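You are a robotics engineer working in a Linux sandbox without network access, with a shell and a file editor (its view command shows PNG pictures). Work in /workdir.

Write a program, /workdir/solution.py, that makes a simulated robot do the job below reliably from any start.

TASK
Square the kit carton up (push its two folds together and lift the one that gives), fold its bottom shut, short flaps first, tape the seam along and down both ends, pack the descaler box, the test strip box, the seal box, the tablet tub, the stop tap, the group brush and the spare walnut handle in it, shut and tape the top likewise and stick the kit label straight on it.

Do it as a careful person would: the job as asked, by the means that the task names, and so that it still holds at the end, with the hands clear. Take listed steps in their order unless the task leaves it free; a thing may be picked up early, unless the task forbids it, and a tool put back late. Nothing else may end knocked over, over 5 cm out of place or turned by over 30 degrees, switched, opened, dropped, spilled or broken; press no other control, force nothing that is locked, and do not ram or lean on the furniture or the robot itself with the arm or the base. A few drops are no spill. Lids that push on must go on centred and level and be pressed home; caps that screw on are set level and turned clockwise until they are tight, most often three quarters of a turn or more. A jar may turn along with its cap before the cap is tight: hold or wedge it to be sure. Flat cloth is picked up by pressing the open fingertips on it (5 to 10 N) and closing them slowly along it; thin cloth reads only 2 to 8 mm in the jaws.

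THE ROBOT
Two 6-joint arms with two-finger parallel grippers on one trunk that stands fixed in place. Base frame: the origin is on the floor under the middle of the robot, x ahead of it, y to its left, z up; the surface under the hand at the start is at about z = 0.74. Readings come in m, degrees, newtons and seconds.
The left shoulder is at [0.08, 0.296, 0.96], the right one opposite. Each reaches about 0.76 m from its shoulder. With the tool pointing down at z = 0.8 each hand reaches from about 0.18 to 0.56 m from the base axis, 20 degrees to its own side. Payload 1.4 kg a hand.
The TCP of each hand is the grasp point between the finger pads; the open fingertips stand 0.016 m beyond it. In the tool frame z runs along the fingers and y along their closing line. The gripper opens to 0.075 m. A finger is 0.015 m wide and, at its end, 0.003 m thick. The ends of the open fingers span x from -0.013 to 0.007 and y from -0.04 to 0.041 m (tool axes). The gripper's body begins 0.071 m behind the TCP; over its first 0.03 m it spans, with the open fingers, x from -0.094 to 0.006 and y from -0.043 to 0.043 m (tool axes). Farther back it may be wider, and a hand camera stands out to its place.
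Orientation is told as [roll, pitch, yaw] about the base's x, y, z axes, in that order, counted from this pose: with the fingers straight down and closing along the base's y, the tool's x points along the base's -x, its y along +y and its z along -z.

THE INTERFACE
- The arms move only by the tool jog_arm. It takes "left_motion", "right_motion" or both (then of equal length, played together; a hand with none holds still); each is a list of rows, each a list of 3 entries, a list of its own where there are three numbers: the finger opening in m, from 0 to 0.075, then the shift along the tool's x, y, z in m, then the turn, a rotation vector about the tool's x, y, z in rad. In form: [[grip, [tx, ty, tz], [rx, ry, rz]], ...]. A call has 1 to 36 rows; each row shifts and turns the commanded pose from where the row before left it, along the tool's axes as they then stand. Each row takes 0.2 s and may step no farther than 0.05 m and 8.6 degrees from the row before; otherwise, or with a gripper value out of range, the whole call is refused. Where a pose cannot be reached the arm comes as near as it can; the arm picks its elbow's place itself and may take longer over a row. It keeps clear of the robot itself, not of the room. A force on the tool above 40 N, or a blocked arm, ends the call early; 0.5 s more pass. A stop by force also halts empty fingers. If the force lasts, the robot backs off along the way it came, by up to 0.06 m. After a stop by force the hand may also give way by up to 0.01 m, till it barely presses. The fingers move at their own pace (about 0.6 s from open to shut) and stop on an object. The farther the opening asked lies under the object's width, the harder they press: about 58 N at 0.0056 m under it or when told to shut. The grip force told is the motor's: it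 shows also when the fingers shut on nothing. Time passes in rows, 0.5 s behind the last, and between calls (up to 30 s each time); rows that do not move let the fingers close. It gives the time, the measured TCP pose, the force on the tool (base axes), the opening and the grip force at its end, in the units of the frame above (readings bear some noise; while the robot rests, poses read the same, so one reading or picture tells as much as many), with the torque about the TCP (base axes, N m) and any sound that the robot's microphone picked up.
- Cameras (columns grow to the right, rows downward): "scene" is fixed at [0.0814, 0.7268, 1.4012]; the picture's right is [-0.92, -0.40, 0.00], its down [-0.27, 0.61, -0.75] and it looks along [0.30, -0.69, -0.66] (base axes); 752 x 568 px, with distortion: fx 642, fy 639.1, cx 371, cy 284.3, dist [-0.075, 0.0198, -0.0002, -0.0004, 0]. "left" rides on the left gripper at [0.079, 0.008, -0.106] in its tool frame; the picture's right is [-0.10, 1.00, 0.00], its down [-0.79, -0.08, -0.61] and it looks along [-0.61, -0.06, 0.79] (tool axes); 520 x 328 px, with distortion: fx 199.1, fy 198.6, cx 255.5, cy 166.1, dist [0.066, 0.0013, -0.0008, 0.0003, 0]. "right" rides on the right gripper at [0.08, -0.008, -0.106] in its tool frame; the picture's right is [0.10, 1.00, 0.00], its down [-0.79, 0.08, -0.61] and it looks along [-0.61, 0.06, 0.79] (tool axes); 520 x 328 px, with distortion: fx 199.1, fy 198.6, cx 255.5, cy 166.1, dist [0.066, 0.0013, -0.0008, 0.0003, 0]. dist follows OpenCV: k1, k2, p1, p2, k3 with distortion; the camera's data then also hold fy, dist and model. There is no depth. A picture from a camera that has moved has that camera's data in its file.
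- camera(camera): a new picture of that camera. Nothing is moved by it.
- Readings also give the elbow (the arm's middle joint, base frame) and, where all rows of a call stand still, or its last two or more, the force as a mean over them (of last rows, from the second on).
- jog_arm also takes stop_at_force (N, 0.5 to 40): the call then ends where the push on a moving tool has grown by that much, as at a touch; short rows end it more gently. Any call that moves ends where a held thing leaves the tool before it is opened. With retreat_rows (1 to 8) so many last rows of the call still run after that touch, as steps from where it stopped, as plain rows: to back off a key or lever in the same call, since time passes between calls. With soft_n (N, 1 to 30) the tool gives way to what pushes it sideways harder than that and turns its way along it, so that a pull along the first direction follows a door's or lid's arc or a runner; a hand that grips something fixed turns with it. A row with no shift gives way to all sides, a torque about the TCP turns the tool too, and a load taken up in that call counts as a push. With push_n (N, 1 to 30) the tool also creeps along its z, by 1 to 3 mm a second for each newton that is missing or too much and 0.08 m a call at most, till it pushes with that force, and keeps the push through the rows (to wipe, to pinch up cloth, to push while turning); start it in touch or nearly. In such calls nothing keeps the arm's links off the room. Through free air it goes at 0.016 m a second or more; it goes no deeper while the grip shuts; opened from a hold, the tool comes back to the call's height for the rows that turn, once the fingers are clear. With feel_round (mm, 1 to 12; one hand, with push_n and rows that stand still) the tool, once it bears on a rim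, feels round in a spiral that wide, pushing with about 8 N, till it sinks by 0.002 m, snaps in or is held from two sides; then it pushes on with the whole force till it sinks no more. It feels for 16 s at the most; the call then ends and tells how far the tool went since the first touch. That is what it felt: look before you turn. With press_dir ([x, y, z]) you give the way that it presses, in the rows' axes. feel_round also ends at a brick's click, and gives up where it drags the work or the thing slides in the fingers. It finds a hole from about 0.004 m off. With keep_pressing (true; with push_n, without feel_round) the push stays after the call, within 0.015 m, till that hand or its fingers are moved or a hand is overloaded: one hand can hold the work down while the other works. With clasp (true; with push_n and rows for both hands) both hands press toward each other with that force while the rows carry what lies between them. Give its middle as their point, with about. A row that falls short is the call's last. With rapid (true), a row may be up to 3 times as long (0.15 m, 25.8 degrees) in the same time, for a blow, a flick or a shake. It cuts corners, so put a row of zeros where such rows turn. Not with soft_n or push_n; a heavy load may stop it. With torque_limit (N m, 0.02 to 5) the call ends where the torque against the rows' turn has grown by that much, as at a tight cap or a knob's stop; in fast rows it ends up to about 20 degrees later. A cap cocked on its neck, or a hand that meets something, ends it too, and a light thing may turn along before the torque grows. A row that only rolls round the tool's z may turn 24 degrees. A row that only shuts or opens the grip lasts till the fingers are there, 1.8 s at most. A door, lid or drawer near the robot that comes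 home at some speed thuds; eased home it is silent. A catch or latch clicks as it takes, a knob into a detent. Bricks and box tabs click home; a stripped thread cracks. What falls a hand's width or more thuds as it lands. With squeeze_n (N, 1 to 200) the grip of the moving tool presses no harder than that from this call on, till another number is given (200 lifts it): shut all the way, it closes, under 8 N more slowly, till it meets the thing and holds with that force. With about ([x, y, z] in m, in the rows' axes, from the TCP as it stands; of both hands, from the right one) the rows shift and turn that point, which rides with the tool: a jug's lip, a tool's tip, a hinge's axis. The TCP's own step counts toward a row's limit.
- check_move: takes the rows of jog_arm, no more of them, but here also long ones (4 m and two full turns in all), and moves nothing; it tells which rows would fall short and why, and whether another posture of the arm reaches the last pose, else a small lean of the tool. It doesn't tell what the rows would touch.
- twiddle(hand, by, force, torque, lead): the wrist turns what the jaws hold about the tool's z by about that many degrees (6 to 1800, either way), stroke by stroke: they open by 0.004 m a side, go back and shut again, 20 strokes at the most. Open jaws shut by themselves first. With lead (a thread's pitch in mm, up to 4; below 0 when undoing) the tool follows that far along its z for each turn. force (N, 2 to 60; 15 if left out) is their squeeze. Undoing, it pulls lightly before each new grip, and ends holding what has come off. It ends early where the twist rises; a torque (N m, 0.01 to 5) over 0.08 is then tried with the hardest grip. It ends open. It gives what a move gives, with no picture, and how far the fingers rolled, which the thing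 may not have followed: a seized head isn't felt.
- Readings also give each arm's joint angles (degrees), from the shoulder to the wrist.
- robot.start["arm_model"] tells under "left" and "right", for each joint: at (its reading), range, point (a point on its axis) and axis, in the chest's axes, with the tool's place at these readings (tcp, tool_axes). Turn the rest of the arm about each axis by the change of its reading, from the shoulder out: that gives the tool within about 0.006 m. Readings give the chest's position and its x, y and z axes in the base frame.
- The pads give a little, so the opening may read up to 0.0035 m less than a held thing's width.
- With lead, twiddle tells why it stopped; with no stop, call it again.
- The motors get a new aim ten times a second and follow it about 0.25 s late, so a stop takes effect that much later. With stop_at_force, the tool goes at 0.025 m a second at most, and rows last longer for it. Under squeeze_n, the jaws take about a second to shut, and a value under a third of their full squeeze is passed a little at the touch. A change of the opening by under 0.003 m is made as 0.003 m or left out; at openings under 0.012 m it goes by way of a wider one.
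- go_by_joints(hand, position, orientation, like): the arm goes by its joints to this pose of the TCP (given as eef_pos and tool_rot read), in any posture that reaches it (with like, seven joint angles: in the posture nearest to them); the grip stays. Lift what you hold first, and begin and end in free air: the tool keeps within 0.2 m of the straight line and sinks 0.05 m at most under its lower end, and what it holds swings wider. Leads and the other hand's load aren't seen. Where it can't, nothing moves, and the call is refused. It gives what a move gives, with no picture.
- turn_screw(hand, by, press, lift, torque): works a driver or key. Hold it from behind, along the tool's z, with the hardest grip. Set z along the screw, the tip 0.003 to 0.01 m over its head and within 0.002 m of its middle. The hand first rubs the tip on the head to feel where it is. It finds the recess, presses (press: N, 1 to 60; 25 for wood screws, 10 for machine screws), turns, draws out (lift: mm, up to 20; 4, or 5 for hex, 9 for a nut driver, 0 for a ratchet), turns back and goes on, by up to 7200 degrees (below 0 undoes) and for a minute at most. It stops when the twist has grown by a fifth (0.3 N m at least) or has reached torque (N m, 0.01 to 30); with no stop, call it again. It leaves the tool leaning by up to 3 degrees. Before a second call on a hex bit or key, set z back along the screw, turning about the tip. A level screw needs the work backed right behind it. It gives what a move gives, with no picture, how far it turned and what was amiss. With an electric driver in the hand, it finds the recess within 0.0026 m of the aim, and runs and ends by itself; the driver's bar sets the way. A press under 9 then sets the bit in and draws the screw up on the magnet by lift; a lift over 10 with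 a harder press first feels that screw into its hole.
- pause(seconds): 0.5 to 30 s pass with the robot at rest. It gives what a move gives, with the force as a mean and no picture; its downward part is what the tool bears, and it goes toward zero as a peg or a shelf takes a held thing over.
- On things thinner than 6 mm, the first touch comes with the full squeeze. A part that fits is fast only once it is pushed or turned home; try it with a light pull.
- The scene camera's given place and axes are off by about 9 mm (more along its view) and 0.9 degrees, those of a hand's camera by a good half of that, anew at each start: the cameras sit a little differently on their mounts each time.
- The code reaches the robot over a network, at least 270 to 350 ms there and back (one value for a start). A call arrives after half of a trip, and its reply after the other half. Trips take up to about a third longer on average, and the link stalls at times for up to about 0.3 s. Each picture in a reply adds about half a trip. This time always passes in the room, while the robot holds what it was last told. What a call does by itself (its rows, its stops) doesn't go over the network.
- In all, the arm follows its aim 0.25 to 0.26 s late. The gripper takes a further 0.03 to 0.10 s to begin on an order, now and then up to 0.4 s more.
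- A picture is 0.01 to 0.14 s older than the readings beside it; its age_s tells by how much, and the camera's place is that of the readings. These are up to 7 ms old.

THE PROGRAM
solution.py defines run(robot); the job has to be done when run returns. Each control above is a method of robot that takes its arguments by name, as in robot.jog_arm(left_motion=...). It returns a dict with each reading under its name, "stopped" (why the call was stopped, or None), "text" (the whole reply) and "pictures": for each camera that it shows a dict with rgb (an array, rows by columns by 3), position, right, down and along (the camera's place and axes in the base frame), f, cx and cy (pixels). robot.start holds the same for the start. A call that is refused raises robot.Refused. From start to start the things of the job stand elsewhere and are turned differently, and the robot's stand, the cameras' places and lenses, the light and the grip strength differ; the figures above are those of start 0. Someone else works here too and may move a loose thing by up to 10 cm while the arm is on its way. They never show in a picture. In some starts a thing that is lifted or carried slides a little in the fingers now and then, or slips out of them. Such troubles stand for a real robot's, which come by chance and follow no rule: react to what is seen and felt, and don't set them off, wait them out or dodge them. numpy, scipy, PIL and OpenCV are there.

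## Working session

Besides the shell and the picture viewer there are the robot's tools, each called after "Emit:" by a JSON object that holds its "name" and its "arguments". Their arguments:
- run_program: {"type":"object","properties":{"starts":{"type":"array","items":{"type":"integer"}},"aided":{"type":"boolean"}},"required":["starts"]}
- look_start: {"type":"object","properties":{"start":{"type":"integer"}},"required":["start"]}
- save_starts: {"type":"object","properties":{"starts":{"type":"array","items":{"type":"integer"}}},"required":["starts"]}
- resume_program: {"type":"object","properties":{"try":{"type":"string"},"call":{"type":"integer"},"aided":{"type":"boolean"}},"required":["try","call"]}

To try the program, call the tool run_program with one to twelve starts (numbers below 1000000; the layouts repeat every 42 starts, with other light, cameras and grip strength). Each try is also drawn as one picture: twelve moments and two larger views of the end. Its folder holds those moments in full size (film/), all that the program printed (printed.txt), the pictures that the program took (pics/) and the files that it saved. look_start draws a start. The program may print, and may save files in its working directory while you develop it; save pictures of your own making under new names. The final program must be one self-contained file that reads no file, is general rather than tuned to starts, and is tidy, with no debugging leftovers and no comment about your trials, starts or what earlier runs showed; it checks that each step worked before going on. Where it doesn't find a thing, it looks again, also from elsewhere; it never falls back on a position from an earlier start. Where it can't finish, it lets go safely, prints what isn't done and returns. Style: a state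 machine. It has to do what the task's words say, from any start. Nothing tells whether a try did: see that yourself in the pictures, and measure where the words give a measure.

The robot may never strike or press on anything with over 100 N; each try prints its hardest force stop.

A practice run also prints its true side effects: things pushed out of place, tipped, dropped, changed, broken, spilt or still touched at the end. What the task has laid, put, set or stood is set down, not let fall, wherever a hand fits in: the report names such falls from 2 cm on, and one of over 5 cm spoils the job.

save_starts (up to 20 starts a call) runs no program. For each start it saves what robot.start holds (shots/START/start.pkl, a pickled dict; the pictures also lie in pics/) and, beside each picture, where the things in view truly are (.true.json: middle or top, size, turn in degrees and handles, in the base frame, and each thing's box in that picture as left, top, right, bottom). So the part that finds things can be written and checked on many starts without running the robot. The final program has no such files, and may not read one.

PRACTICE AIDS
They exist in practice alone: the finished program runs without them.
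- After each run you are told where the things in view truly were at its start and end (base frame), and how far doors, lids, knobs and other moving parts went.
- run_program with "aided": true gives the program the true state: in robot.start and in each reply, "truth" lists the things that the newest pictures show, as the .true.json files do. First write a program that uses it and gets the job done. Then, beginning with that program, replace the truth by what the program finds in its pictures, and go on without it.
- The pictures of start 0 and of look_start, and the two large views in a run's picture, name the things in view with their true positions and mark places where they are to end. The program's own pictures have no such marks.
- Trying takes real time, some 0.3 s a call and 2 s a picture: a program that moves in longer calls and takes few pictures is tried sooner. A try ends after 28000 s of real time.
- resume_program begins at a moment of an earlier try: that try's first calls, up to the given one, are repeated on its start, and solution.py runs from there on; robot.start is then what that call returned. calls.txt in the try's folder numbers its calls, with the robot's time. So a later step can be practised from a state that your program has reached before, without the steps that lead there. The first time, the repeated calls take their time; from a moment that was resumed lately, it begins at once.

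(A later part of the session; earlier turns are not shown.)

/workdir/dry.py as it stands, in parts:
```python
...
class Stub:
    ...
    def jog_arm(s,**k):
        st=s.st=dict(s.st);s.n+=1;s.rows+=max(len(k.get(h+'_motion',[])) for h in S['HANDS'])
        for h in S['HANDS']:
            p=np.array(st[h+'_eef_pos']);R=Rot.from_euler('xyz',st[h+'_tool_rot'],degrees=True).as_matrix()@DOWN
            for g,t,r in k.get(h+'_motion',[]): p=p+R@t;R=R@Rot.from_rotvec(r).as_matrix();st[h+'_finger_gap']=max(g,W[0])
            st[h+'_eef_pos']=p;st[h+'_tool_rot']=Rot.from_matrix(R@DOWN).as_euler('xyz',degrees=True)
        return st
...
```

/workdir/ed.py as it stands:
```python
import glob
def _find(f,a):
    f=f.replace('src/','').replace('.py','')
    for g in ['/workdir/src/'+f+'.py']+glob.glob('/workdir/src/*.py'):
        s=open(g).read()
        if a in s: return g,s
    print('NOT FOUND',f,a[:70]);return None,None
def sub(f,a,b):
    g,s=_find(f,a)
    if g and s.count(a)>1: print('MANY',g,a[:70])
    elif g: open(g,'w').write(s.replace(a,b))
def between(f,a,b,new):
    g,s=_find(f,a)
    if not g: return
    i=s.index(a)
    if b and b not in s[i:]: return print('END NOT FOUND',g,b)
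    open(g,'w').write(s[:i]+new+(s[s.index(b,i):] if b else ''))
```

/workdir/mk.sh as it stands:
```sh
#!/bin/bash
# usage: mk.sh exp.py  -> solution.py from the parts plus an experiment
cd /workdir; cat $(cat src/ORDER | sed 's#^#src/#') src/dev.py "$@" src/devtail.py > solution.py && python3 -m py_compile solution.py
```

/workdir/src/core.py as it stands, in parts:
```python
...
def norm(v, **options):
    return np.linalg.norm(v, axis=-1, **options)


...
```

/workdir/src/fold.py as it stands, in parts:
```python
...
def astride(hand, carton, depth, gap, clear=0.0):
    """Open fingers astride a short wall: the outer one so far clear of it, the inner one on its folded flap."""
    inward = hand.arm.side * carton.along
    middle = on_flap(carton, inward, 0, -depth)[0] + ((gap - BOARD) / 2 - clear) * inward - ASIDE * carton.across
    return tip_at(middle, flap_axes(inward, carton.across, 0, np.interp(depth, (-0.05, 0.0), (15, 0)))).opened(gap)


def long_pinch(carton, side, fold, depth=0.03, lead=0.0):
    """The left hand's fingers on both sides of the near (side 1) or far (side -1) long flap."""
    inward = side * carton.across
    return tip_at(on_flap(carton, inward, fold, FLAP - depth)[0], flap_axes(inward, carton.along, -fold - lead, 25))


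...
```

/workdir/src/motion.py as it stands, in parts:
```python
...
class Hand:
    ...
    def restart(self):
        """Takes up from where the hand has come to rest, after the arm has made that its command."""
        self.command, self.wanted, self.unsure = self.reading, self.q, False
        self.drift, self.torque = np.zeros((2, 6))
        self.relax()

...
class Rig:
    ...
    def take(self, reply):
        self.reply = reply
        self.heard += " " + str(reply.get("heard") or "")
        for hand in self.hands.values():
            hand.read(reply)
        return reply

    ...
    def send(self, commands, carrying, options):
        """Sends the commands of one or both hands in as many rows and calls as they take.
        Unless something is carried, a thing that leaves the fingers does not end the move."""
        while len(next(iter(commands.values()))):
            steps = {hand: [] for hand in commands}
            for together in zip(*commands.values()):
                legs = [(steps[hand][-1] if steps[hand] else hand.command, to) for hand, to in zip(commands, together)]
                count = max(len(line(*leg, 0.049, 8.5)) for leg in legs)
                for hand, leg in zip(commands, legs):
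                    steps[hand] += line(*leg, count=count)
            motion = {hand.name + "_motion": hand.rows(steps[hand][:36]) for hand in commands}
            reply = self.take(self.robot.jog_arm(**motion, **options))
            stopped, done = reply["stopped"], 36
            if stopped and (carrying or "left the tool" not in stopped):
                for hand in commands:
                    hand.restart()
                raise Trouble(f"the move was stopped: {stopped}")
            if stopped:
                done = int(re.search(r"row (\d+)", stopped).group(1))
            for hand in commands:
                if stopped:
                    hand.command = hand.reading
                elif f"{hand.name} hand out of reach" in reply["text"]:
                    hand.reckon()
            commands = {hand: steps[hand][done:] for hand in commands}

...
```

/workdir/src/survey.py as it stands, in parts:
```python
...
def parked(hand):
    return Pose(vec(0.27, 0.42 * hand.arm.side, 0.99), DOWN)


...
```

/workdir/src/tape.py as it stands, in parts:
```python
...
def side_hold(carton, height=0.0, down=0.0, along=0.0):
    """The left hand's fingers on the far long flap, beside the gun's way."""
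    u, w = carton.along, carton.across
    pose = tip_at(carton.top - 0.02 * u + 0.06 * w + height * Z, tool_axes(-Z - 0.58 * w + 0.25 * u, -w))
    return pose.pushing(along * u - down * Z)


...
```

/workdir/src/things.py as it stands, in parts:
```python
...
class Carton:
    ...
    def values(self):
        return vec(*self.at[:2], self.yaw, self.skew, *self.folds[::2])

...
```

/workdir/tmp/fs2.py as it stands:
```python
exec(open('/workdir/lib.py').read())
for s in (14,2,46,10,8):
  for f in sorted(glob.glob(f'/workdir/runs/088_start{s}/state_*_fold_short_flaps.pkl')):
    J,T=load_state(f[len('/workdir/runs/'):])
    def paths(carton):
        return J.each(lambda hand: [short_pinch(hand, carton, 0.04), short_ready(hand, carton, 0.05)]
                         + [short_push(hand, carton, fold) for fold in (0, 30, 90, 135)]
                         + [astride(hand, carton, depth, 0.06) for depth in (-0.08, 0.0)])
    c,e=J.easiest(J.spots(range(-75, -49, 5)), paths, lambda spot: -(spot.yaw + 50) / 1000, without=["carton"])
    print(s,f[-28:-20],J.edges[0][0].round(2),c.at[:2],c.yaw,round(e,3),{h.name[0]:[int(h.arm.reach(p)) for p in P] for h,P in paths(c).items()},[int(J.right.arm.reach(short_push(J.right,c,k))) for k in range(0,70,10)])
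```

```bash
cd /workdir; grep -E 'tape |Trouble' runs/088_start3/log.txt | cut -c1-150; cat runs/088_start3/stroke.txt | cut -c1-100 | sed -n '1,62p'; ls runs/088_start3/end_*
```

```text
101 take tape gun r at[ 0.43 -0.56] el72 w22 lean-15 tilt0
105 conf tape gun True q0.64 v1.3 -3,1,2
467 take tape gun r at[ 0.34 -0.6 ] el95 w22 lean6 tilt0
472 conf tape gun True q0.85 v0.6 -8,-2,-1
560 take tape gun r at[ 0.34 -0.6 ] el95 w22 lean6 tilt0
565 conf tape gun False q0.51 v0.5 -23,-1,1
569 spot tape gun True q0.66 v1.9 0,1,1
569 take tape gun r at[ 0.36 -0.6 ] el91 w22 lean6 tilt0
573 conf tape gun True q0.85 v0.6 -8,-3,0
679 tape True ['TTTTTTTTTTTTTTTTTTTTTTT', 'TTTT', 'TTTT'] y-81 t90 th=88 bb=90 fb=90 lb=90 rb=90 
997 take tape gun r at[ 0.34 -0.6 ] el95 w22 lean6 tilt0
1002 conf tape gun True q0.77 v0.6 -8,-3,-1
1113 tape True ['TTTTTTTTTTTTTTTTTTTTTTT', 'TTTT', 'TTTT'] y-83 t90 th=88 bt=90 ft=90 lt=90 rt=90 
1163 take tape gun r at[ 0.34 -0.6 ] el90 w22 lean-15 tilt0
1168 conf tape gun True q0.58 v1.1 -7,-1,0
1186 spot tape gun True q0.61 v2.0 -1,2,2
484 [-158 -55] a106 H0 V0 at -159 2 -60 true -160 -18 -62 g22 C -3 1 -1 
485 [-158 -55] a106 H0 V0 at -160 2 -56 true -160 -22 -57 g22 C -3 1 -1 
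486 [-138 -55] a106 H0 V0 at -138 -3 -54 true -138 -25 -56 g22 C -3 1 -1 
487 [-134 -55] a106 H3 V0 at -139 -3 -52 true -141 -24 -55 g22 C -3 1 -1 
489 [-134 -55] a106 H7 V0 at -140 -4 -53 true -139 -23 -55 g22 C -3 1 -1 
490 [-140 -49] a106 H7 V0 at -141 3 -51 true -140 -17 -53 g22 C -3 1 -1 
491 [-140 -43] a106 H7 V0 at -141 3 -45 true -139 -17 -47 g22 C -3 1 -1 
492 [-140 -37] a106 H7 V0 at -141 2 -39 true -138 -16 -41 g22 C -3 1 -1 
493 [-140 -31] a106 H7 V0 at -141 0 -31 true -138 -18 -33 g22 C -3 1 -1 
494 [-140 -25] a106 H7 V0 at -141 0 -25 true -139 -19 -27 g22 C -3 1 -1 
495 [-140 -18] a106 H5 V0 at -140 1 -22 true -139 -19 -24 g22 C -3 1 -1 
496 [-140 -12] a106 H3 V0 at -139 -2 -13 true -139 -21 -15 g22 C -3 1 -1 
497 [-140 -6] a106 H2 V0 at -139 -0 -8 true -140 -22 -12 g22 C -3 1 -1 
498 [-140 -0] a106 H2 V0 at -138 -0 -1 true -140 -21 -4 g22 C -3 1 -1 
499 [-140 6] a106 H2 V0 at -135 0 7 true -135 -19 3 g22 C -3 1 -1 
500 [-140 12] a106 H2 V0 at -132 -1 13 true -132 -21 9 g22 C -3 1 -1 
502 [-124 8] a102 H1 V1 at -112 0 16 true -111 -21 12 g22 C -3 1 -1 
503 [-114 8] a99 H2 V4 at -100 1 16 true -98 -19 12 g22 C -3 1 -1 
504 [-114 8] a99 H2 V8 at -102 2 16 true -96 -18 13 g22 C -3 1 -1 
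505 [-108 8] a97 H2 V9 at -101 1 17 true -97 -18 12 g22 C -3 1 -1 
506 [-98 8] a94 H2 V10 at -98 -0 16 true -94 -21 12 g22 C -3 1 -1 
509 [-81 16] a87 H2 V7 at -90 -4 17 true -90 -24 11 g22 C -4 2 -1 
510 [-63 17] a81 H2 V7 at -70 -2 17 true -67 -22 12 g22 C -4 2 -1 
511 [-45 17] a76 H2 V7 at -51 -2 18 true -50 -23 12 g22 C -4 2 -1 
512 [-28 18] a70 H2 V7 at -28 -1 18 true -27 -21 12 g22 C -4 2 -1 
513 [-10 18] a65 H2 V7 at -11 -2 18 true -12 -22 12 g22 C -4 2 -1 
514 [7 18] a60 H2 V7 at 2 -2 18 true 2 -23 11 g22 C -4 2 -1 
515 [25 18] a54 H2 V7 at 25 -3 18 true 25 -23 11 g22 C -4 2 -1 
516 [42 18] a49 H2 V7 at 45 -1 19 true 43 -22 11 g22 C -4 2 -1 
517 [60 19] a43 H2 V7 at 57 -2 18 true 55 -24 11 g22 C -4 2 -1 
518 [77 18] a38 H2 V7 at 78 -1 18 true 74 -24 12 g22 C -4 2 -1 
519 [95 18] a34 H2 V7 at 92 -1 17 true 88 -21 11 g22 C -4 2 -1 
520 [101 17] a34 H2 V7 at 101 -0 17 true 97 -20 11 g22 C -4 2 -1 
521 [107 17] a34 H2 V7 at 107 -0 17 true 103 -20 11 g22 C -4 2 -1 
523 [105 17] a32 H2 V1 at 109 2 14 true 103 -20 11 g22 C -3 1 -1 
524 [109 15] a32 H2 V1 at 109 -1 13 true 105 -23 10 g22 C -3 1 -1 
525 [113 15] a32 H2 V1 at 112 0 13 true 106 -21 10 g22 C -3 1 -1 
526 [117 15] a32 H2 V1 at 117 -0 14 true 111 -22 10 g22 C -3 1 -1 
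527 [121 15] a32 H2 V1 at 122 -1 13 true 117 -23 10 g22 C -3 1 -1 
528 [125 15] a32 H2 V1 at 126 -0 10 true 121 -22 7 g22 C -3 1 -1 
529 [128 15] a32 H2 V1 at 129 0 9 true 123 -22 6 g22 C -3 1 -1 
530 [132 0] a32 H1 V1 at 136 -5 1 true 133 -27 -2 g22 C -3 1 -1 
531 [136 -5] a32 H0 V1 at 137 3 -13 true 134 -18 -16 g22 C -3 1 -1 
532 [137 -5] a32 H-3 V1 at 139 7 -12 true 133 -12 -15 g22 C -4 2 -1 
533 [139 -5] a32 H-7 V1 at 133 9 -7 true 125 -8 -10 g22 C -18 0 -1 
534 [133 -13] a32 H-7 V2 at 133 3 -15 true 125 -13 -19 g22 C -18 0 -1 
535 [133 -20] a32 H-7 V2 at 133 1 -23 true 128 -16 -29 g22 C -18 0 -1 
536 [133 -28] a32 H-7 V2 at 133 0 -29 true 125 -16 -33 g22 C -18 0 -1 
537 [133 -36] a32 H-7 V2 at 133 -0 -37 true 125 -16 -41 g22 C -18 0 -1 
538 [133 -44] a32 H-7 V2 at 134 -0 -45 true 125 -16 -49 g22 C -18 0 -1 
539 [133 -44] a41 H-6 V0 at 133 -1 -37 true 127 -20 -41 g22 C -18 0 -1 
540 [135 -44] a49 H-6 V0 at 133 -1 -36 true 128 -19 -40 g22 C -18 0 -1 
541 [139 -44] a56 H-6 V0 at 136 -1 -35 true 130 -20 -39 g22 C -18 0 -1 
542 [142 -44] a63 H-6 V0 at 138 -4 -36 true 132 -25 -40 g22 C -18 0 -1 
543 [144 -44] a70 H-6 V0 at 141 -6 -38 true 136 -27 -42 g22 C -18 0 -1 
545 [173 -44] a70 H0 V0 at 177 6 -55 true 176 -16 -62 g22 C -18 0 -1 
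585 [-158 -55] a106 H0 V0 at -157 3 -62 true -157 -3 -66 g22 C -0 1 -1 
586 [-158 -55] a106 H0 V0 at -159 0 -56 true -159 -5 -58 g22 C -0 1 -1 
587 [-138 -55] a106 H0 V0 at -140 -2 -53 true -139 -7 -57 g22 C -0 1 -1 
588 [-134 -55] a106 H3 V0 at -139 -1 -50 true -138 -4 -54 g22 C -0 1 -1 
590 [-134 -55] a106 H7 V0 at -140 -2 -51 true -139 -5 -55 g22 C -0 1 -1 
591 [-140 -49] a106 H7 V0 at -141 -0 -51 true -139 -4 -54 g22 C -0 1 -1 
runs/088_start3/end_1113.png
runs/088_start3/end_679.png
```

```bash
cd /workdir; python3 - <<'E'
from ed import *
sub('tape',"carton.top - 0.02 * u + 0.06 * w + height * Z","carton.top - 0.02 * u + 0.064 * w + height * Z")
sub('motion','''            reply = self.take(self.robot.jog_arm(**motion, **options))
            stopped, done = reply["stopped"], 36
            if stopped and (carrying or "left the tool" not in stopped):
                for hand in commands:
                    hand.restart()
''','''            before = {hand: hand.reading.p for hand in self.hands.values()}
            reply = self.take(self.robot.jog_arm(**motion, **options))
            stopped, done = reply["stopped"], 36
            if stopped and (carrying or "left the tool" not in stopped):
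                for hand, place in before.items():
                    if hand in commands or norm(hand.reading.p - place) > 0.003:
                        hand.restart()
''')
E
cat exp/g5.py; ./mk.sh exp/g5.py; cat d.sh; ./d.sh 14 2>&1 | tail -30 | cut -c1-170
```

```text
def run(robot):
    drive(robot)
#!/bin/bash
# d.sh START [from-state]: short dry-run log
cd /workdir; python3 dry.py $1 v | sed -n "1p;/ ${2:-survey}\$/,\$p" | grep -E "^==|!!|took|Error|File|Trouble|calls" | cut -c1-${W:-130} | awk '/^==/{printf "%s:%s ",$2,$4;next}{print}'; echo
14 781 calls 3547 rows 107 pics
0:survey 2:clear 12 took True r z[ 0.3 -0.  -1. ] tw0 gap22
27 took True l z[ 0.  0. -1.] tw0 gap52
42 took True l z[ 0.  0. -1.] tw0 gap34
61 took True l z[ 0.  0. -1.] tw0 gap50
80 took True l z[-0.7  0.  -0.7] tw0 gap13
99 took True r z[-0.7  0.  -0.7] tw0 gap30
115 took True l z[-0.3  0.  -1. ] tw0 gap30
134 took True l z[ 0.8 -0.  -0.6] tw-14 gap48
139:place_flat 148:place_flat 151:loosen 154:square 166:place_flat 169:stand_up 176:place_flat 179:fold_short_flaps 196:crease_short_flaps 210:bend_long_flaps !! reach 21
!! reach 215 left 0 5 -50.0 [0.469 0.076 1.047] None
243:press_long_flaps 260:check_flaps 263:take_gun 274 took True r z[ 0.1  0.  -1. ] tw0 gap22
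274:tape_seam !! reach 346 left 3 4 -50.0 [0.484 0.076 0.991] None
347:lay_gun 356:check_flaps 359:face_carton 369:face_carton 369:check_tape 369:turn_over 379:turn_over 389:turn_over 389:pack 404 took True l z[-0.1  0.  -1. ] tw0 gap48
414:pack 424 took True l z[ 0.  0. -1.] tw0 gap34
437:pack 451 took True l z[-0.2  0.  -1. ] tw0 gap30
461:pack 471 took True l z[-0.  0. -1.] tw0 gap13
481:pack 495 took True l z[ 0.  0. -1.] tw0 gap50
505:pack 515 took True l z[ 0.  0. -1.] tw0 gap52
528:pack 542 took True l z[-0.  -0.5 -0.9] tw0 gap52
547:pack 557 took True l z[ 0.  0. -1.] tw0 gap22
570:pack 573:fold_short_flaps 592:crease_short_flaps 610:bend_long_flaps 640:press_long_flaps 657:check_flaps 660:take_gun 671 took True r z[ 0.1  0.  -1. ] tw0 gap22
671:tape_seam 744:lay_gun 753:check_flaps 756:face_carton 767:face_carton 767:check_tape 767:take_label 783:stick_label 795:rub_label 810:return_gun 821 took True r z[ 0.
828:return_gun 828:withdraw 
```

```bash
cd /workdir; cat src/pack.py src/label.py src/survey.py
```

```text
# ---------------------------------------------------------------- packing

FLOOR = 2 * BOARD
UPRIGHT = (1, -4, -9)

# In the order of packing: the shift along the item's own x, the place across the carton and the height of what it
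# rests on. All stay near the middle of the carton's length, since the short flaps dip in at its ends as they are folded.
SLOTS = {"descaler box": (0.0, -0.055, 0.0),
         "test strip box": (0.0, 0.058, 0.0),
         "spare walnut handle": (0.004, 0.02, 0.0),
         "group brush": (-0.013, -0.012, 0.0),
         "seal box": (0.0, 0.052, 0.024),
         "tablet tub": (0.0, -0.05, 0.034),
         "stop tap": (0.0, 0.046, 0.05)}


def slot_of(carton, thing, grasp, flip):
    """An item's place and turn in the carton."""
    shift, aside, base = SLOTS[thing.name]
    yaw = carton.yaw + flip - bearing(grasp.pose.R[:, 0])
    return carton.at + shift * heading(yaw) + aside * carton.across + (FLOOR + base) * Z, yaw


def way_in(carton, thing, grasp, flip, tilt, shoulder):
    """Poses from above the flaps down to an item's slot. The hand is long, so it lies along the carton, and near
    a wall it tilts toward the middle. High up it leans away from the shoulder, to spare the wrist."""
    _, aside, base = SLOTS[thing.name]
    (at, yaw), outward = slot_of(carton, thing, grasp, flip), np.sign(aside) * carton.across
    level, edge, depth = grasp.at(at, yaw), at - thing.width / 2 * outward, carton.block()[2][2] - FLOOR - base

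    def turned(axis, degrees):
        return Pose(edge + turn(axis, degrees) @ (level.p - edge), turn(axis, degrees) @ level.R)
    pose, half = (turned(np.cross(outward, Z), share * tilt) for share in (1, 0.4))
    above = turned(np.cross(at - shoulder, Z), 9) + (depth + 0.024) * Z - 0.6 * aside * carton.across
    return [above, half + (depth - 0.06) * Z - 0.4 * aside * carton.across, pose + 0.04 * Z, pose]


class Packer(Taper):
    """The robot as it puts the items into the open carton."""

    def easiest_way_in(self, thing, grasp):
        """The way to an item's slot, and its margin."""
        way = lambda choice: way_in(self.carton, thing, grasp, *choice, self.left.arm.base)
        choice, ease = self.easiest(list(product((0, 180), range(0, 28, 3))), lambda choice: {self.left: way(choice)},
                                    lambda choice: choice[1] / 2500, without=["opening"], gap=thing.width + 0.004, touch=0.007)
        return way(choice), ease

    def lower_in(self, way):
        """Takes the held item in along this way, lets go of it and comes back out."""
        left, pose = self.left, way[-1]
        self.swing(left, way[0], carrying=True)
        self.settle(left, within=0.003, carrying=True)
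        self.move(left, *way[1:-1], step=0.02, carrying=True)
        self.settle(left, carrying=True)
        self.move(left, pose + 0.012 * Z, step=0.012, carrying=True)
        self.move(left, pose, step=0.004)
        self.let_go(left, left.gap + 0.009)
        self.move(left, way[-2], step=0.015)
        self.move(left, way[1], way[0])

    def put_in(self, thing):
        """Sets an item down in its slot, or else makes it readier for that."""
        left = self.left
        grasps = self.usable(left, thing, square_grasps(thing, UPRIGHT), 0.003)
        grasps = grasps[thing.misses % max(len(grasps), 1):]
        ways = ((grasp, *self.easiest_way_in(thing, grasp)) for grasp in grasps)
        grasp, way = next(((grasp, way) for grasp, way, ease in ways if ease > 0.004), (None, None))
        if grasp is None:
            self.move_one([thing], [grown(self.carton.block(), 0.06)], [-4])
        elif self.take_up(left, thing, grasp):
            self.lower_in(way)


# ---------------------------------------------------------------- the label

LABEL_LENGTH, LABEL_WIDTH, FEEDER_HEIGHT, PINCH = 0.114, 0.076, 0.075, 0.016
FREE_LENGTH = LABEL_LENGTH - PINCH


def label_pinch(tip, way, pitch):
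    """The right hand with one finger over and one under the label's end."""
    return tip_at(tip, tool_axes(cos(pitch) * way - sin(pitch) * Z, np.cross(Z, way)))


def label_place(carton):
    """The middle of the near long flap."""
    return carton.top - 0.043 * carton.across


def laying_pose(carton, height):
    """The right hand so high over the carton that the label bends down to its place."""
    span = FREE_LENGTH - 0.6 * min(height, 0.056) ** 2 / FREE_LENGTH
    return label_pinch(label_place(carton) + (span - LABEL_LENGTH / 2) * carton.along + height * Z, -carton.along, 35)


def wiping_pose(carton, point):
    """The left hand's shut fingers on the label, leaning so that their smooth side touches it."""
    return tip_at(point, tool_axes(carton.along - Z, -carton.across))


def steadying_pose(carton):
    """The right hand's shut fingers on the top's far right corner."""
    u, w = carton.along, carton.across
    return tip_at(carton.top + 0.1 * u + 0.055 * w, tool_axes(-Z - 0.55 * u + 0.3 * w, -w))


class Labeller(Packer):
    """The robot as it sticks the label on."""

    def labelling(self, carton):
        ends = [wiping_pose(carton, label_place(carton) + along * carton.along) for along in (-0.055, -0.055, 0.055)]
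        return {self.left: ends, self.right: [laying_pose(carton, 0.01), laying_pose(carton, 0.12), steadying_pose(carton)]}

    def peel_label(self):
        """Pinches the end that stands out from the feeder and lifts the label off; returns False if it has been moved."""
        right, label, way = self.right, self.label, heading(self.label.yaw + 90)
        tip = label.at + FEEDER_HEIGHT * Z + (PINCH - LABEL_LENGTH / 2) * way
        lifted = tip + 0.03 * way + 0.085 * Z
        pitch, _ = self.easiest(range(20, 46, 5), lambda pitch: {right: [label_pinch(at, way, pitch) for at in (tip - 0.04 * way, lifted)]},
                                lambda pitch: pitch / 2500, without=[label], gap=0.03)
        pinch = label_pinch(tip, way, pitch)
        self.swing(right, (pinch - 0.045 * way + 0.05 * Z).opened(0.03))
        self.pause(0.5)
        if not replace(label).confirm([self.picture(right), self.picture()]):
            return False
        self.move(right, pinch - 0.035 * way)
        self.settle(right)
        self.move(right, pinch, step=0.01)
        self.settle(right)
        self.set_grip(right, 0.0, squeeze_n=200)
        right.holds = label, None
        self.move(right, label_pinch(lifted, way, pitch), step=0.005)
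        self.move(right, right.aim + 0.04 * Z - 0.08 * way, step=0.015)
        return True

    def lay_label(self):
        """Lowers the label's free end on the carton, holds it down with the left hand and lets go of the other end."""
        carton, left, right = self.carton, self.left, self.right
        press = wiping_pose(carton, label_place(carton) - 0.035 * carton.along)
        self.swing(right, laying_pose(carton, 0.13))
        self.move(right, laying_pose(carton, 0.085))
        self.settle(right)
        self.play({right: [laying_pose(carton, height) for height in steps(0.085, 0.012, 0.005)]})
        self.swing(left, (press + 0.04 * Z).opened(0.0))
        self.settle(left, within=0.003)
        self.move(left, press, press.pushing(-6 * Z), step=0.01)
        self.set_grip(right, 0.012)
        right.holds, self.carton = None, replace(carton, labelled=True)
        self.move(right, right.aim + 0.035 * carton.along, step=0.004)
        self.move(right, right.aim + 0.04 * carton.along + 0.05 * Z)
        self.move(left, press + 0.03 * Z)

    def wipe_label(self, middle):
        """Holds the carton still and rubs the label down, lane by lane from its middle outward."""
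        carton, left, right = self.carton, self.left, self.right
        hold, half = steadying_pose(carton), (LABEL_LENGTH / 2 - 0.003) * carton.along
        self.swing_both({right: (hold + 0.03 * Z).opened(0.0), left: wiping_pose(carton, middle + half + 0.03 * Z).opened(0.0)})
        self.settle(left, right, within=0.003)
        self.move(right, hold, hold.pushing(-7 * Z), hold.pushing(-14 * Z), step=0.01)
        for aside in (0.0, 0.014, -0.014, 0.028, -0.028):
            first, last = (wiping_pose(carton, middle + end + aside * carton.across) for end in (half, -half))
            self.move(left, first + 0.02 * Z, first, first.pushing(-4 * Z), last.pushing(-4 * Z), last + 0.02 * Z, step=0.012)
        self.move(right, hold, hold + 0.04 * Z, step=0.02)

    def label_on_top(self, pictures):
        """The label's middle and its angle to the carton's sides, if the pictures show it on the carton."""
        carton = self.carton
        raised = (carton.top[2] - TABLE - FEEDER_HEIGHT) * Z
        fit = fit_outline(lambda values: [part + raised for part in self.label.placed(values)],
                          (*label_place(carton)[:2], carton.yaw + 90), (0.008, 0.008, 4.0), pictures, ["white"], -0.8)
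        if fit.agreement * min(fit.views, 1) < 0.4:
            return None
        return vec(*fit.values[:2], carton.top[2]), wrap(fit.values[2] - carton.yaw, 90)


# ---------------------------------------------------------------- looking

def parked(hand):
    return Pose(vec(0.27, 0.42 * hand.arm.side, 0.99), DOWN)


class Watcher(Rig):
    """The robot with what it has seen of the table."""

    def __init__(self, robot):
        super().__init__(robot)
        self.calibration = Calibration()
        self.table_tones, self.edges = {}, None
        self.carton, self.or_else, self.astray = None, [], []
        self.items = kit_items()
        self.gun, self.label, self.leaflet = tools()

    def standing_about(self, without=()):
        return [thing for thing in (self.gun, self.label, self.leaflet, *self.items)
                if thing.at is not None and thing not in without]

    def obstacles(self, without=()):
        if self.carton is None:
            return [block(vec(0.6, 0), 0, (0.9, 1.6, 0.1)), block(vec(0.82, 0), 0, (0.4, 1.0, 0.32))]
        blocks = [thing.block() for thing in self.standing_about(without)]
        if "opening" in without:
            return blocks + self.carton.panels()[::3] + self.carton.panels()[1::3]
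        return blocks + [self.carton.block()] * ("carton" not in without)

    def on_the_table(self, points, inside=0.0):
        return ((points[..., :2] > self.edges[0] + inside) & (points[..., :2] < self.edges[1] - inside)).all(-1)

    def picture(self, hand=None):
        name = hand.name if hand else "scene"
        picture = Picture(self.take({**self.reply, "heard": None, **self.robot.camera(camera=name)})["pictures"][name], hand)
        self.calibration.apply([picture])
        for other in self.hands.values():
            if other is not hand:
                middles, radii = other.balls()
                picture.hide(middles[0], radii)
        if name in self.table_tones:
            classify(picture, self.table_tones[name])
        return picture

    def park(self, *hands):
        for hand in hands:
            self.swing(hand, parked(hand))

    def make_way(self, hand, aside=0.25):
        """Parks the other arm, unless it is so far on its own side."""
        other = self.other(hand)
        if other.aim.p[1] * other.arm.side < aside and not other.holds:
            self.park(other)

    def tour(self, hand, poses):
        """Pictures from these poses, taken in a short order."""
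        pictures, poses = [], list(poses)
        while poses:
            pose = poses.pop(int(np.argmin([joint_distance(hand.q, hand.arm.solve(pose)) for pose in poses])))
            self.swing(hand, pose)
            self.pause(0.5)
            pictures.append(self.picture(hand))
        return pictures

    def overview(self, hand):
        """Poses from which a hand's camera shows its half of the table."""
        s = hand.arm.side
        return [view_of(on_table((x, s * y)), 0.36, s * azimuth, elevation) for x, y, azimuth, elevation in
                ((0.28, 0.0, -40, 72), (0.48, 0.0, -30, 65), (0.6, 0.22, -10, 60), (0.3, 0.3, 0, 76), (0.45, 0.45, 20, 68))]

    def calibrate(self):
        """Looks at the room from many postures and learns from it where cameras and hands truly are."""
        self.park(self.left, self.right)
        pictures = [self.picture()]
        chance = np.random.default_rng(int(self.reply["time_s"] // 60) + 1)
        for hand in self.hands.values():
            poses = self.overview(hand)
            while len(poses) < 16:
                target = chance.uniform((0.45, -0.25, TABLE), (0.85, 0.25, 0.95))
                way = target - chance.uniform((0.15, -0.15, 0.92), (0.55, 0.5, 1.25)) * [1, hand.arm.side, 1]
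                pose = view_of(target, norm(way), bearing(way), np.degrees(np.arcsin(-way[2] / norm(way))), chance.uniform(-100, 100))
                if hand.arm.reach(pose) > 8 and self.room(hand, hand.arm.inverse(pose))[0] > 0.04:
                    poses.append(pose)
            pictures += self.tour(hand, poses)
            self.park(hand)
        if self.calibration.fit(pictures) < 1000:
            raise Trouble("the cameras could not be calibrated")
        for hand in self.hands.values():
            hand.arm = self.calibration.arm(hand.name)
            hand.aim = hand.arm.forward(hand.wanted)
        for name in Calibration.PLACE:
            self.table_tones[name] = table_tone([picture for picture in pictures if picture.name == name])
        for picture in pictures:
            classify(picture, self.table_tones[picture.name])
        self.edges = table_edges(pictures)
        return pictures

    def spot(self, thing, pictures, near=vec(0.5, 0), within=0.6):
        """Whether the pictures show a thing round this place. If so, it is known to be there."""
        big = [other.block() for other in self.standing_about([thing]) if other not in self.items]

        def allowed(points):
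            return np.all([self.on_the_table(points, -0.02)] + [distance_to(points, obstacle) > 0 for obstacle in big], 0)
        return thing.find(pictures, near, within, allowed)

    def seek(self, *things, pictures=()):
        """Finds things wherever they are, if need be in new pictures from all round."""
        missing = [thing for thing in things if not (pictures and self.spot(thing, pictures))]
        pictures = []
        for hand in self.hands.values():
            if missing and not len(hand.held):
                poses = [pose + (self.clear_height() - min(pose.tip[2], self.clear_height())) * Z for pose in self.overview(hand)]
                pictures += self.tour(hand, [pose for pose in poses if self.ease({hand: [pose]}) > 0.005])
                self.park(hand)
                missing = [thing for thing in missing if not (pictures and self.spot(thing, pictures))]
        if missing:
            raise Trouble("not found: " + ", ".join(thing.name for thing in missing))

    def clear_height(self):
        return TABLE + 0.05 + (self.carton.block()[2][2] if self.carton else 0.1)

    def take_view(self, hand, points, farthest=0.4, aside=0.12):
        """Takes a hand, so far to its own side of them, to where its camera shows these points."""
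        self.make_way(hand, 0.0)
        s, middle = hand.arm.side, (points.min(0) + points.max(0)) / 2
        poses = {choice: view_of(middle + s * choice[0] * Y, farthest - choice[1], -s * choice[2], choice[3], dip=choice[4])
                 for choice in product((0.0, 0.12), (0, 0.05, 0.1), range(-45, 91, 15), (38, 50, 62, 74), (14, 24))}
        choices = [choice for choice, pose in poses.items() if s * (pose.p - middle)[1] > aside]
        choice, _ = self.easiest(choices, lambda choice: {hand: [poses[choice]]}, gap=OPEN, cost=lambda choice:
                                 0.05 * (1 - in_view(poses[choice], points)) + choice[1] / 20 + abs(choice[3] - 62) / 4000)
        self.swing(hand, poses[choice].opened(OPEN))

    def look_for(self, hand, thing):
        """Looks for a thing round the place where it was, and then everywhere."""
        self.take_view(hand, thing.block()[0] + thing.size[2] * Z + CORNERS * vec(0.1, 0.1, 0), 0.34, aside=-1.0)
        self.pause(0.5)
        if not self.spot(thing, [self.picture(hand), self.picture()], thing.at, 0.13):
            self.seek(thing)

    def carton_picture(self, hand):
        """A picture that counts less beyond the table, where floor and room may have the carton's colour."""
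        picture, (near, far) = self.picture(hand), self.edges
        table = block((near + far) / 2, 0, (*(far - near - 0.016), 0.001))
        picture.trust = 0.25 + 0.75 * picture.facing([table, self.leaflet.block()])
        return picture

    def see_carton(self):
        """Looks at the carton from both sides: it is as expected, or else like the other guess that fits best."""
        expected = [self.carton, *self.or_else]
        pictures, hands = [], [hand for hand in self.hands.values() if not hand.holds]
        for attempt, farthest in enumerate((0.4, 0.5, 0.45)):
            for hand in hands:
                self.take_view(hand, np.vstack(self.carton.parts()), farthest)
            self.pause(0.5)
            pictures = pictures[-3:] + [self.carton_picture(hand) for hand in (*hands, None)]
            guesses = [*expected, *(guess.sought(pictures) for guess in expected if attempt)]
            fits = [guess.fitted(pictures) for guess in guesses]
            carton, fit = max(fits, key=lambda pair: pair[1].support * (1.012 if pair is fits[0] else 1.0))
            agreement = fit.agreement * min(fit.views, 1.0)
            if agreement > 0.65:
                self.carton = carton
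            if agreement > 0.8:
                self.or_else = []
                return pictures
        raise Trouble("the carton does not look as it should")
```

```bash
cd /workdir; python3 - <<'E'
from ed import *
sub('job','''                             + [astride(hand, carton, depth, 0.06) for depth in (-0.08, 0.0)])''','''                             + [astride(hand, carton, depth, 0.06) for depth in (-0.08, 0.0)]
                             + [long_pinch(carton, -1, 0, -0.03) if hand is self.left else parked(hand)])''')
E
sed -i 's/for depth in (-0.08, 0.0)\])/for depth in (-0.08, 0.0)]+[long_pinch(carton, -1, 0, -0.03) if hand is J.left else parked(hand)])/' tmp/fs2.py; python3 tmp/fs2.py
```

```text
14 ate_344_ 0.23 [0.39 0.04] -60 0.014 {'l': [11, 5, 14, 26, 48, 45, 9, 23, 7], 'r': [16, 14, 13, 19, 24, 24, 17, 13, 14]} [13, 15, 17, 19, 22, 25, 28]
14 ate_770_ 0.23 [0.45 0.04] -50 0.033 {'l': [26, 20, 28, 42, 46, 49, 23, 37, 27], 'r': [13, 24, 19, 24, 20, 20, 28, 14, 14]} [19, 20, 22, 24, 26, 27, 28]
2 ate_320_ 0.23 [0.39 0.04] -60 0.015 {'l': [12, 5, 14, 26, 48, 44, 9, 22, 7], 'r': [13, 12, 11, 17, 22, 21, 15, 10, 13]} [11, 13, 15, 17, 20, 23, 26]
2 ate_746_ 0.23 [0.44 0.04] -50 0.033 {'l': [27, 21, 29, 38, 40, 43, 24, 38, 28], 'r': [16, 24, 19, 23, 20, 19, 27, 14, 13]} [19, 20, 21, 23, 25, 27, 28]
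46 ate_327_ 0.28 [0.39 0.04] -60 0.015 {'l': [12, 5, 14, 26, 48, 45, 9, 23, 8], 'r': [9, 8, 7, 13, 18, 17, 12, 6, 11]} [7, 8, 11, 13, 16, 19, 22]
46 ate_749_ 0.28 [ 0.39 -0.04] -50 0.028 {'l': [20, 14, 25, 28, 30, 33, 18, 33, 33], 'r': [32, 31, 30, 30, 28, 32, 33, 28, 11]} [30, 30, 30, 30, 31, 31, 32]
10 ate_324_ 0.18 [0.38 0.04] -60 0.011 {'l': [10, 4, 12, 24, 47, 43, 7, 21, 6], 'r': [15, 13, 12, 18, 23, 22, 16, 11, 13]} [12, 14, 16, 18, 21, 24, 27]
10 ate_738_ 0.18 [0.44 0.04] -50 0.033 {'l': [25, 19, 27, 40, 45, 48, 22, 36, 26], 'r': [15, 23, 19, 23, 19, 19, 27, 13, 13]} [19, 19, 21, 23, 25, 26, 28]
8 ate_331_ 0.13 [0.38 0.04] -60 0.01 {'l': [10, 4, 12, 24, 46, 43, 7, 21, 6], 'r': [12, 11, 10, 16, 20, 20, 14, 9, 11]} [10, 11, 13, 16, 19, 22, 25]
8 ate_752_ 0.13 [ 0.37 -0.02] -50 0.03 {'l': [19, 13, 24, 31, 33, 36, 18, 36, 33], 'r': [35, 33, 33, 33, 32, 35, 35, 31, 11]} [33, 32, 32, 33, 34, 35, 36]
```

```bash
cd /workdir; ./mk.sh exp/g5.py; ./d.sh 2 2>&1 | grep -E '!!|Trouble|Error|withdraw' | cut -c1-170
```

```text
267:tape_seam !! reach 339 left 3 4 -50.0 [0.484 0.076 0.991] None
818:return_gun 818:withdraw 
```

Emit:
{"name": "run_program", "arguments": {"starts": [42,88,90,49,51,54,55,58,60,61,14,56], "aided": true}}

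```text
start 42: the program ran to its end; ended at 1889 s after 1029 calls; force stops 0; side effects: group brush was let fall 3 cm into its place; picture: runs/089_start42/film.png
truly, at the start (base frame, m): kit carton middle [0.353, -0.066, 0.742], turned -66.0 degrees; descaler box middle [0.262, 0.214, 0.757], turned -39.0 degrees; kit carton inside top [0.312, -0.084, 0.828], turned -66.0 degrees; test strip box middle [0.357, 0.269, 0.751], turned -107.0 degrees; seal box middle [0.423, 0.145, 0.753], turned 42.0 degrees; tablet tub middle [0.425, 0.407, 0.759], turned -164.0 degrees; stop tap middle [0.521, 0.198, 0.758], turned -175.0 degrees; group brush middle [0.493, 0.308, 0.755], turned 4.0 degrees; spare walnut handle middle [0.554, 0.057, 0.754], turned 116.0 degrees; kit label middle [0.622, -0.262, 0.815], turned -102.0 degrees; kit carton left wall middle [0.338, -0.034, 0.749], turned to 2.0 degrees (shut 90.0, open 0.0); kit carton left bottom flap middle [0.256, -0.071, 0.749], turned to 0.0 degrees (shut 90.0, open 0.0); kit carton front bottom flap middle [0.267, -0.104, 0.742], turned to 0.0 degrees (shut 90.0, open 0.0); kit carton left top flap middle [0.42, 0.002, 0.749], turned to 0.0 degrees (shut 90.0, open 0.0); kit carton front top flap middle [0.438, -0.028, 0.742], turned to 0.0 degrees (shut 90.0, open 0.0); kit carton back wall middle [0.422, -0.222, 0.752], turned to 178.0 degrees (shut 90.0, open 0.0)
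truly, at the end (base frame, m): kit carton middle [0.508, -0.011, 0.792], turned -86.0 degrees; kit label middle [0.382, -0.008, 0.845], turned 3.0 degrees; blue tape gun middle [0.451, -0.457, 0.769], turned -6.0 degrees; kit carton right wall middle [0.429, -0.139, 0.792], turned to 89.4 degrees (shut 90.0, open 0.0); kit carton right top flap middle [0.426, -0.096, 0.839], turned to 90.0 degrees (shut 90.0, open 0.0); kit carton left wall middle [0.414, 0.104, 0.792], turned to 89.4 degrees (shut 90.0, open 0.0); kit carton left top flap middle [0.417, 0.061, 0.839], turned to 90.0 degrees (shut 90.0, open 0.0); kit carton back top flap middle [0.378, -0.021, 0.843], turned to 90.2 degrees (shut 90.0, open 0.0); kit carton back wall middle [0.335, -0.023, 0.792], turned to 90.6 degrees (shut 90.0, open 0.0)
truly, parts that move: kit carton left wall turns from 90 (shut) to 0 (open) degrees: 2 at the start, 2 to 135 on the way, 89.4 at the end; kit carton left bottom flap turns from 90 (shut) to 0 (open) degrees: 0 at the start, -0.4 to 153 on the way, 89.8 at the end; kit carton front bottom flap turns from 90 (shut) to 0 (open) degrees: 0 at the start, -0.8 to 90.3 on the way, 90.1 at the end; kit carton left top flap turns from 90 (shut) to 0 (open) degrees: 0 at the start, -0.6 to 148.5 on the way, 90 at the end; kit carton front top flap turns from 90 (shut) to 0 (open) degrees: 0 at the start, -3.1 to 90.3 on the way, 90.3 at the end; kit carton back wall turns from 90 (shut) to 0 (open) degrees: 178 at the start, 45 to 178 on the way, 90.6 at the end; kit carton back bottom flap turns from 90 (shut) to 0 (open) degrees: 0 at the start, -3.7 to 90.2 on the way, 90 at the end; kit carton back top flap turns from 90 (shut) to 0 (open) degrees: 0 at the start,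 -1.3 to 90.3 on the way, 90.2 at the end

start 88: the program ran to its end; ended at 1903 s after 1024 calls; force stops 0; side effects: none; picture: runs/089_start88/film.png
truly, at the start (base frame, m): kit carton middle [0.461, -0.027, 0.742], turned -89.0 degrees; descaler box middle [0.359, 0.202, 0.757], turned -102.0 degrees; kit carton inside top [0.416, -0.028, 0.828], turned -89.0 degrees; test strip box middle [0.356, 0.389, 0.751], turned -85.0 degrees; seal box middle [0.537, 0.225, 0.753], turned -54.0 degrees; tablet tub middle [0.626, 0.319, 0.759], turned 95.0 degrees; stop tap middle [0.694, -0.059, 0.758], turned 89.0 degrees; group brush middle [0.431, 0.373, 0.755], turned -70.0 degrees; spare walnut handle middle [0.69, 0.117, 0.754], turned 168.0 degrees; kit label middle [0.681, -0.254, 0.815], turned -68.0 degrees; kit carton front bottom flap middle [0.367, -0.029, 0.742], turned to 0.0 degrees (shut 90.0, open 0.0); kit carton left bottom flap middle [0.37, 0.006, 0.749], turned to 0.0 degrees (shut 90.0, open 0.0); kit carton back bottom flap middle [0.371, -0.199, 0.752], turned to 0.0 degrees (shut 90.0, open 0.0); kit carton right bottom flap middle [0.376, -0.234, 0.745], turned to -0.0 degrees (shut 90.0, open 0.0); kit carton left wall middle [0.46, 0.008, 0.749], turned to 2.0 degrees (shut 90.0, open 0.0); kit carton back wall middle [0.465, -0.197, 0.752], turned to 178.0 degrees (shut 90.0, open 0.0)
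truly, at the end (base frame, m): kit label middle [0.383, 0.002, 0.845], turned 1.0 degrees; kit carton right wall middle [0.429, -0.127, 0.792], turned to 88.7 degrees (shut 90.0, open 0.0); kit carton left wall middle [0.43, 0.117, 0.792], turned to 88.7 degrees (shut 90.0, open 0.0); kit carton right top flap middle [0.429, -0.083, 0.839], turned to 90.0 degrees (shut 90.0, open 0.0); blue tape gun middle [0.587, -0.448, 0.769], turned 10.0 degrees; kit carton left top flap middle [0.431, 0.074, 0.839], turned to 90.0 degrees (shut 90.0, open 0.0)
truly, parts that move: kit carton front bottom flap turns from 90 (shut) to 0 (open) degrees: 0 at the start, -0.4 to 90.3 on the way, 90.1 at the end; kit carton left bottom flap turns from 90 (shut) to 0 (open) degrees: 0 at the start, -0.7 to 153.5 on the way, 89.7 at the end; kit carton back bottom flap turns from 90 (shut) to 0 (open) degrees: 0 at the start, -1.4 to 90.3 on the way, 90 at the end; kit carton right bottom flap turns from 90 (shut) to 0 (open) degrees: -0 at the start, -0.1 to 154.1 on the way, 89.7 at the end; kit carton left wall turns from 90 (shut) to 0 (open) degrees: 2 at the start, 2 to 135 on the way, 88.7 at the end; kit carton back wall turns from 90 (shut) to 0 (open) degrees: 178 at the start, 45 to 178 on the way, 91.3 at the end; kit carton right wall turns from 90 (shut) to 0 (open) degrees: 2 at the start, 2 to 135 on the way, 88.7 at the end; kit carton right top flap turns from 90 (shut) to 0 (open) degrees: -0 at the start, -1.5 to 150.9 on the way, 90 at the end

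start 90: the program ran to its end; ended at 1850 s after 1011 calls; force stops 0; side effects: none; picture: runs/089_start90/film.png
truly, at the start (base frame, m): kit carton middle [0.465, 0.025, 0.742], turned -90.0 degrees; descaler box middle [0.628, 0.293, 0.757], turned -19.0 degrees; kit carton inside top [0.42, 0.025, 0.828], turned -90.0 degrees; test strip box middle [0.329, 0.345, 0.751], turned -60.0 degrees; seal box middle [0.475, 0.264, 0.753], turned 76.0 degrees; tablet tub middle [0.507, 0.365, 0.759], turned 149.0 degrees; stop tap middle [0.431, 0.173, 0.758], turned -6.0 degrees; group brush middle [0.682, 0.191, 0.755], turned 168.0 degrees; spare walnut handle middle [0.71, -0.046, 0.754], turned -17.0 degrees; kit label middle [0.695, -0.2, 0.815], turned -90.0 degrees; kit carton front bottom flap middle [0.371, 0.025, 0.742], turned to 0.0 degrees (shut 90.0, open 0.0); kit carton back bottom flap middle [0.371, -0.145, 0.752], turned to 0.0 degrees (shut 90.0, open 0.0); kit carton left bottom flap middle [0.375, 0.06, 0.749], turned to 0.0 degrees (shut 90.0, open 0.0); kit carton right bottom flap middle [0.375, -0.18, 0.745], turned to -0.0 degrees (shut 90.0, open 0.0); kit carton back wall middle [0.465, -0.145, 0.752], turned to 178.0 degrees (shut 90.0, open 0.0); kit carton left wall middle [0.465, 0.06, 0.749], turned to 2.0 degrees (shut 90.0, open 0.0)
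truly, at the end (base frame, m): kit carton middle [0.511, -0.007, 0.792], turned -87.0 degrees; kit label middle [0.378, -0.01, 0.845], turned 4.0 degrees; blue tape gun middle [0.495, -0.393, 0.769], turned 3.0 degrees; kit carton right wall middle [0.431, -0.137, 0.792], turned to 87.8 degrees (shut 90.0, open 0.0); kit carton right top flap middle [0.427, -0.094, 0.839], turned to 90.0 degrees (shut 90.0, open 0.0); kit carton left wall middle [0.418, 0.107, 0.792], turned to 87.8 degrees (shut 90.0, open 0.0); kit carton left top flap middle [0.422, 0.064, 0.839], turned to 90.0 degrees (shut 90.0, open 0.0); kit carton back top flap middle [0.381, -0.02, 0.843], turned to 90.2 degrees (shut 90.0, open 0.0); kit carton back wall middle [0.338, -0.023, 0.792], turned to 92.2 degrees (shut 90.0, open 0.0)
truly, parts that move: kit carton front bottom flap turns from 90 (shut) to 0 (open) degrees: 0 at the start, -0.1 to 90.3 on the way, 90 at the end; kit carton back bottom flap turns from 90 (shut) to 0 (open) degrees: 0 at the start, -1.1 to 90.3 on the way, 90 at the end; kit carton left bottom flap turns from 90 (shut) to 0 (open) degrees: 0 at the start, -0.9 to 153.8 on the way, 89.7 at the end; kit carton right bottom flap turns from 90 (shut) to 0 (open) degrees: -0 at the start, -0.1 to 153.6 on the way, 89.7 at the end; kit carton back wall turns from 90 (shut) to 0 (open) degrees: 178 at the start, 45 to 178 on the way, 92.2 at the end; kit carton left wall turns from 90 (shut) to 0 (open) degrees: 2 at the start, 2 to 135 on the way, 87.8 at the end; kit carton right wall turns from 90 (shut) to 0 (open) degrees: 2 at the start, 2 to 135 on the way, 87.8 at the end; kit carton left top flap turns from 90 (shut) to 0 (open) degrees: 0 at the start, -0.5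 to 152.8 on the way, 90 at the end

start 49: the program ran to its end; ended at 1865 s after 1004 calls; force stops 0; side effects: none; picture: runs/089_start49/film.png
truly, at the start (base frame, m): kit carton middle [0.316, -0.034, 0.742], turned -95.0 degrees; descaler box middle [0.323, 0.146, 0.757], turned -20.0 degrees; kit carton inside top [0.271, -0.03, 0.828], turned -95.0 degrees; test strip box middle [0.308, 0.358, 0.751], turned -131.0 degrees; seal box middle [0.356, 0.247, 0.753], turned 3.0 degrees; tablet tub middle [0.491, 0.189, 0.759], turned -18.0 degrees; stop tap middle [0.505, 0.11, 0.758], turned -56.0 degrees; group brush middle [0.44, 0.384, 0.755], turned -139.0 degrees; spare walnut handle middle [0.625, 0.064, 0.754], turned 153.0 degrees; kit label middle [0.642, -0.277, 0.815], turned -76.0 degrees; kit carton front bottom flap middle [0.222, -0.025, 0.742], turned to 0.0 degrees (shut 90.0, open 0.0); kit carton left bottom flap middle [0.229, 0.009, 0.749], turned to 0.0 degrees (shut 90.0, open 0.0); kit carton left wall middle [0.319, 0.001, 0.749], turned to 2.0 degrees (shut 90.0, open 0.0); kit carton back bottom flap middle [0.207, -0.194, 0.752], turned to 0.0 degrees (shut 90.0, open 0.0); kit carton back wall middle [0.3, -0.203, 0.752], turned to 178.0 degrees (shut 90.0, open 0.0); kit carton left top flap middle [0.408, -0.007, 0.749], turned to 0.0 degrees (shut 90.0, open 0.0)
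truly, at the end (base frame, m): kit carton middle [0.518, -0.016, 0.792], turned -88.0 degrees; kit label middle [0.386, -0.019, 0.845], turned 1.0 degrees; blue tape gun middle [0.511, -0.441, 0.769], turned -2.0 degrees; kit carton right wall middle [0.435, -0.139, 0.792], turned to 91.3 degrees (shut 90.0, open 0.0); kit carton right top flap middle [0.434, -0.096, 0.839], turned to 90.0 degrees (shut 90.0, open 0.0); kit carton left wall middle [0.427, 0.105, 0.792], turned to 91.3 degrees (shut 90.0, open 0.0); kit carton left top flap middle [0.427, 0.062, 0.839], turned to 90.0 degrees (shut 90.0, open 0.0); kit carton back top flap middle [0.387, -0.016, 0.843], turned to 90.1 degrees (shut 90.0, open 0.0)
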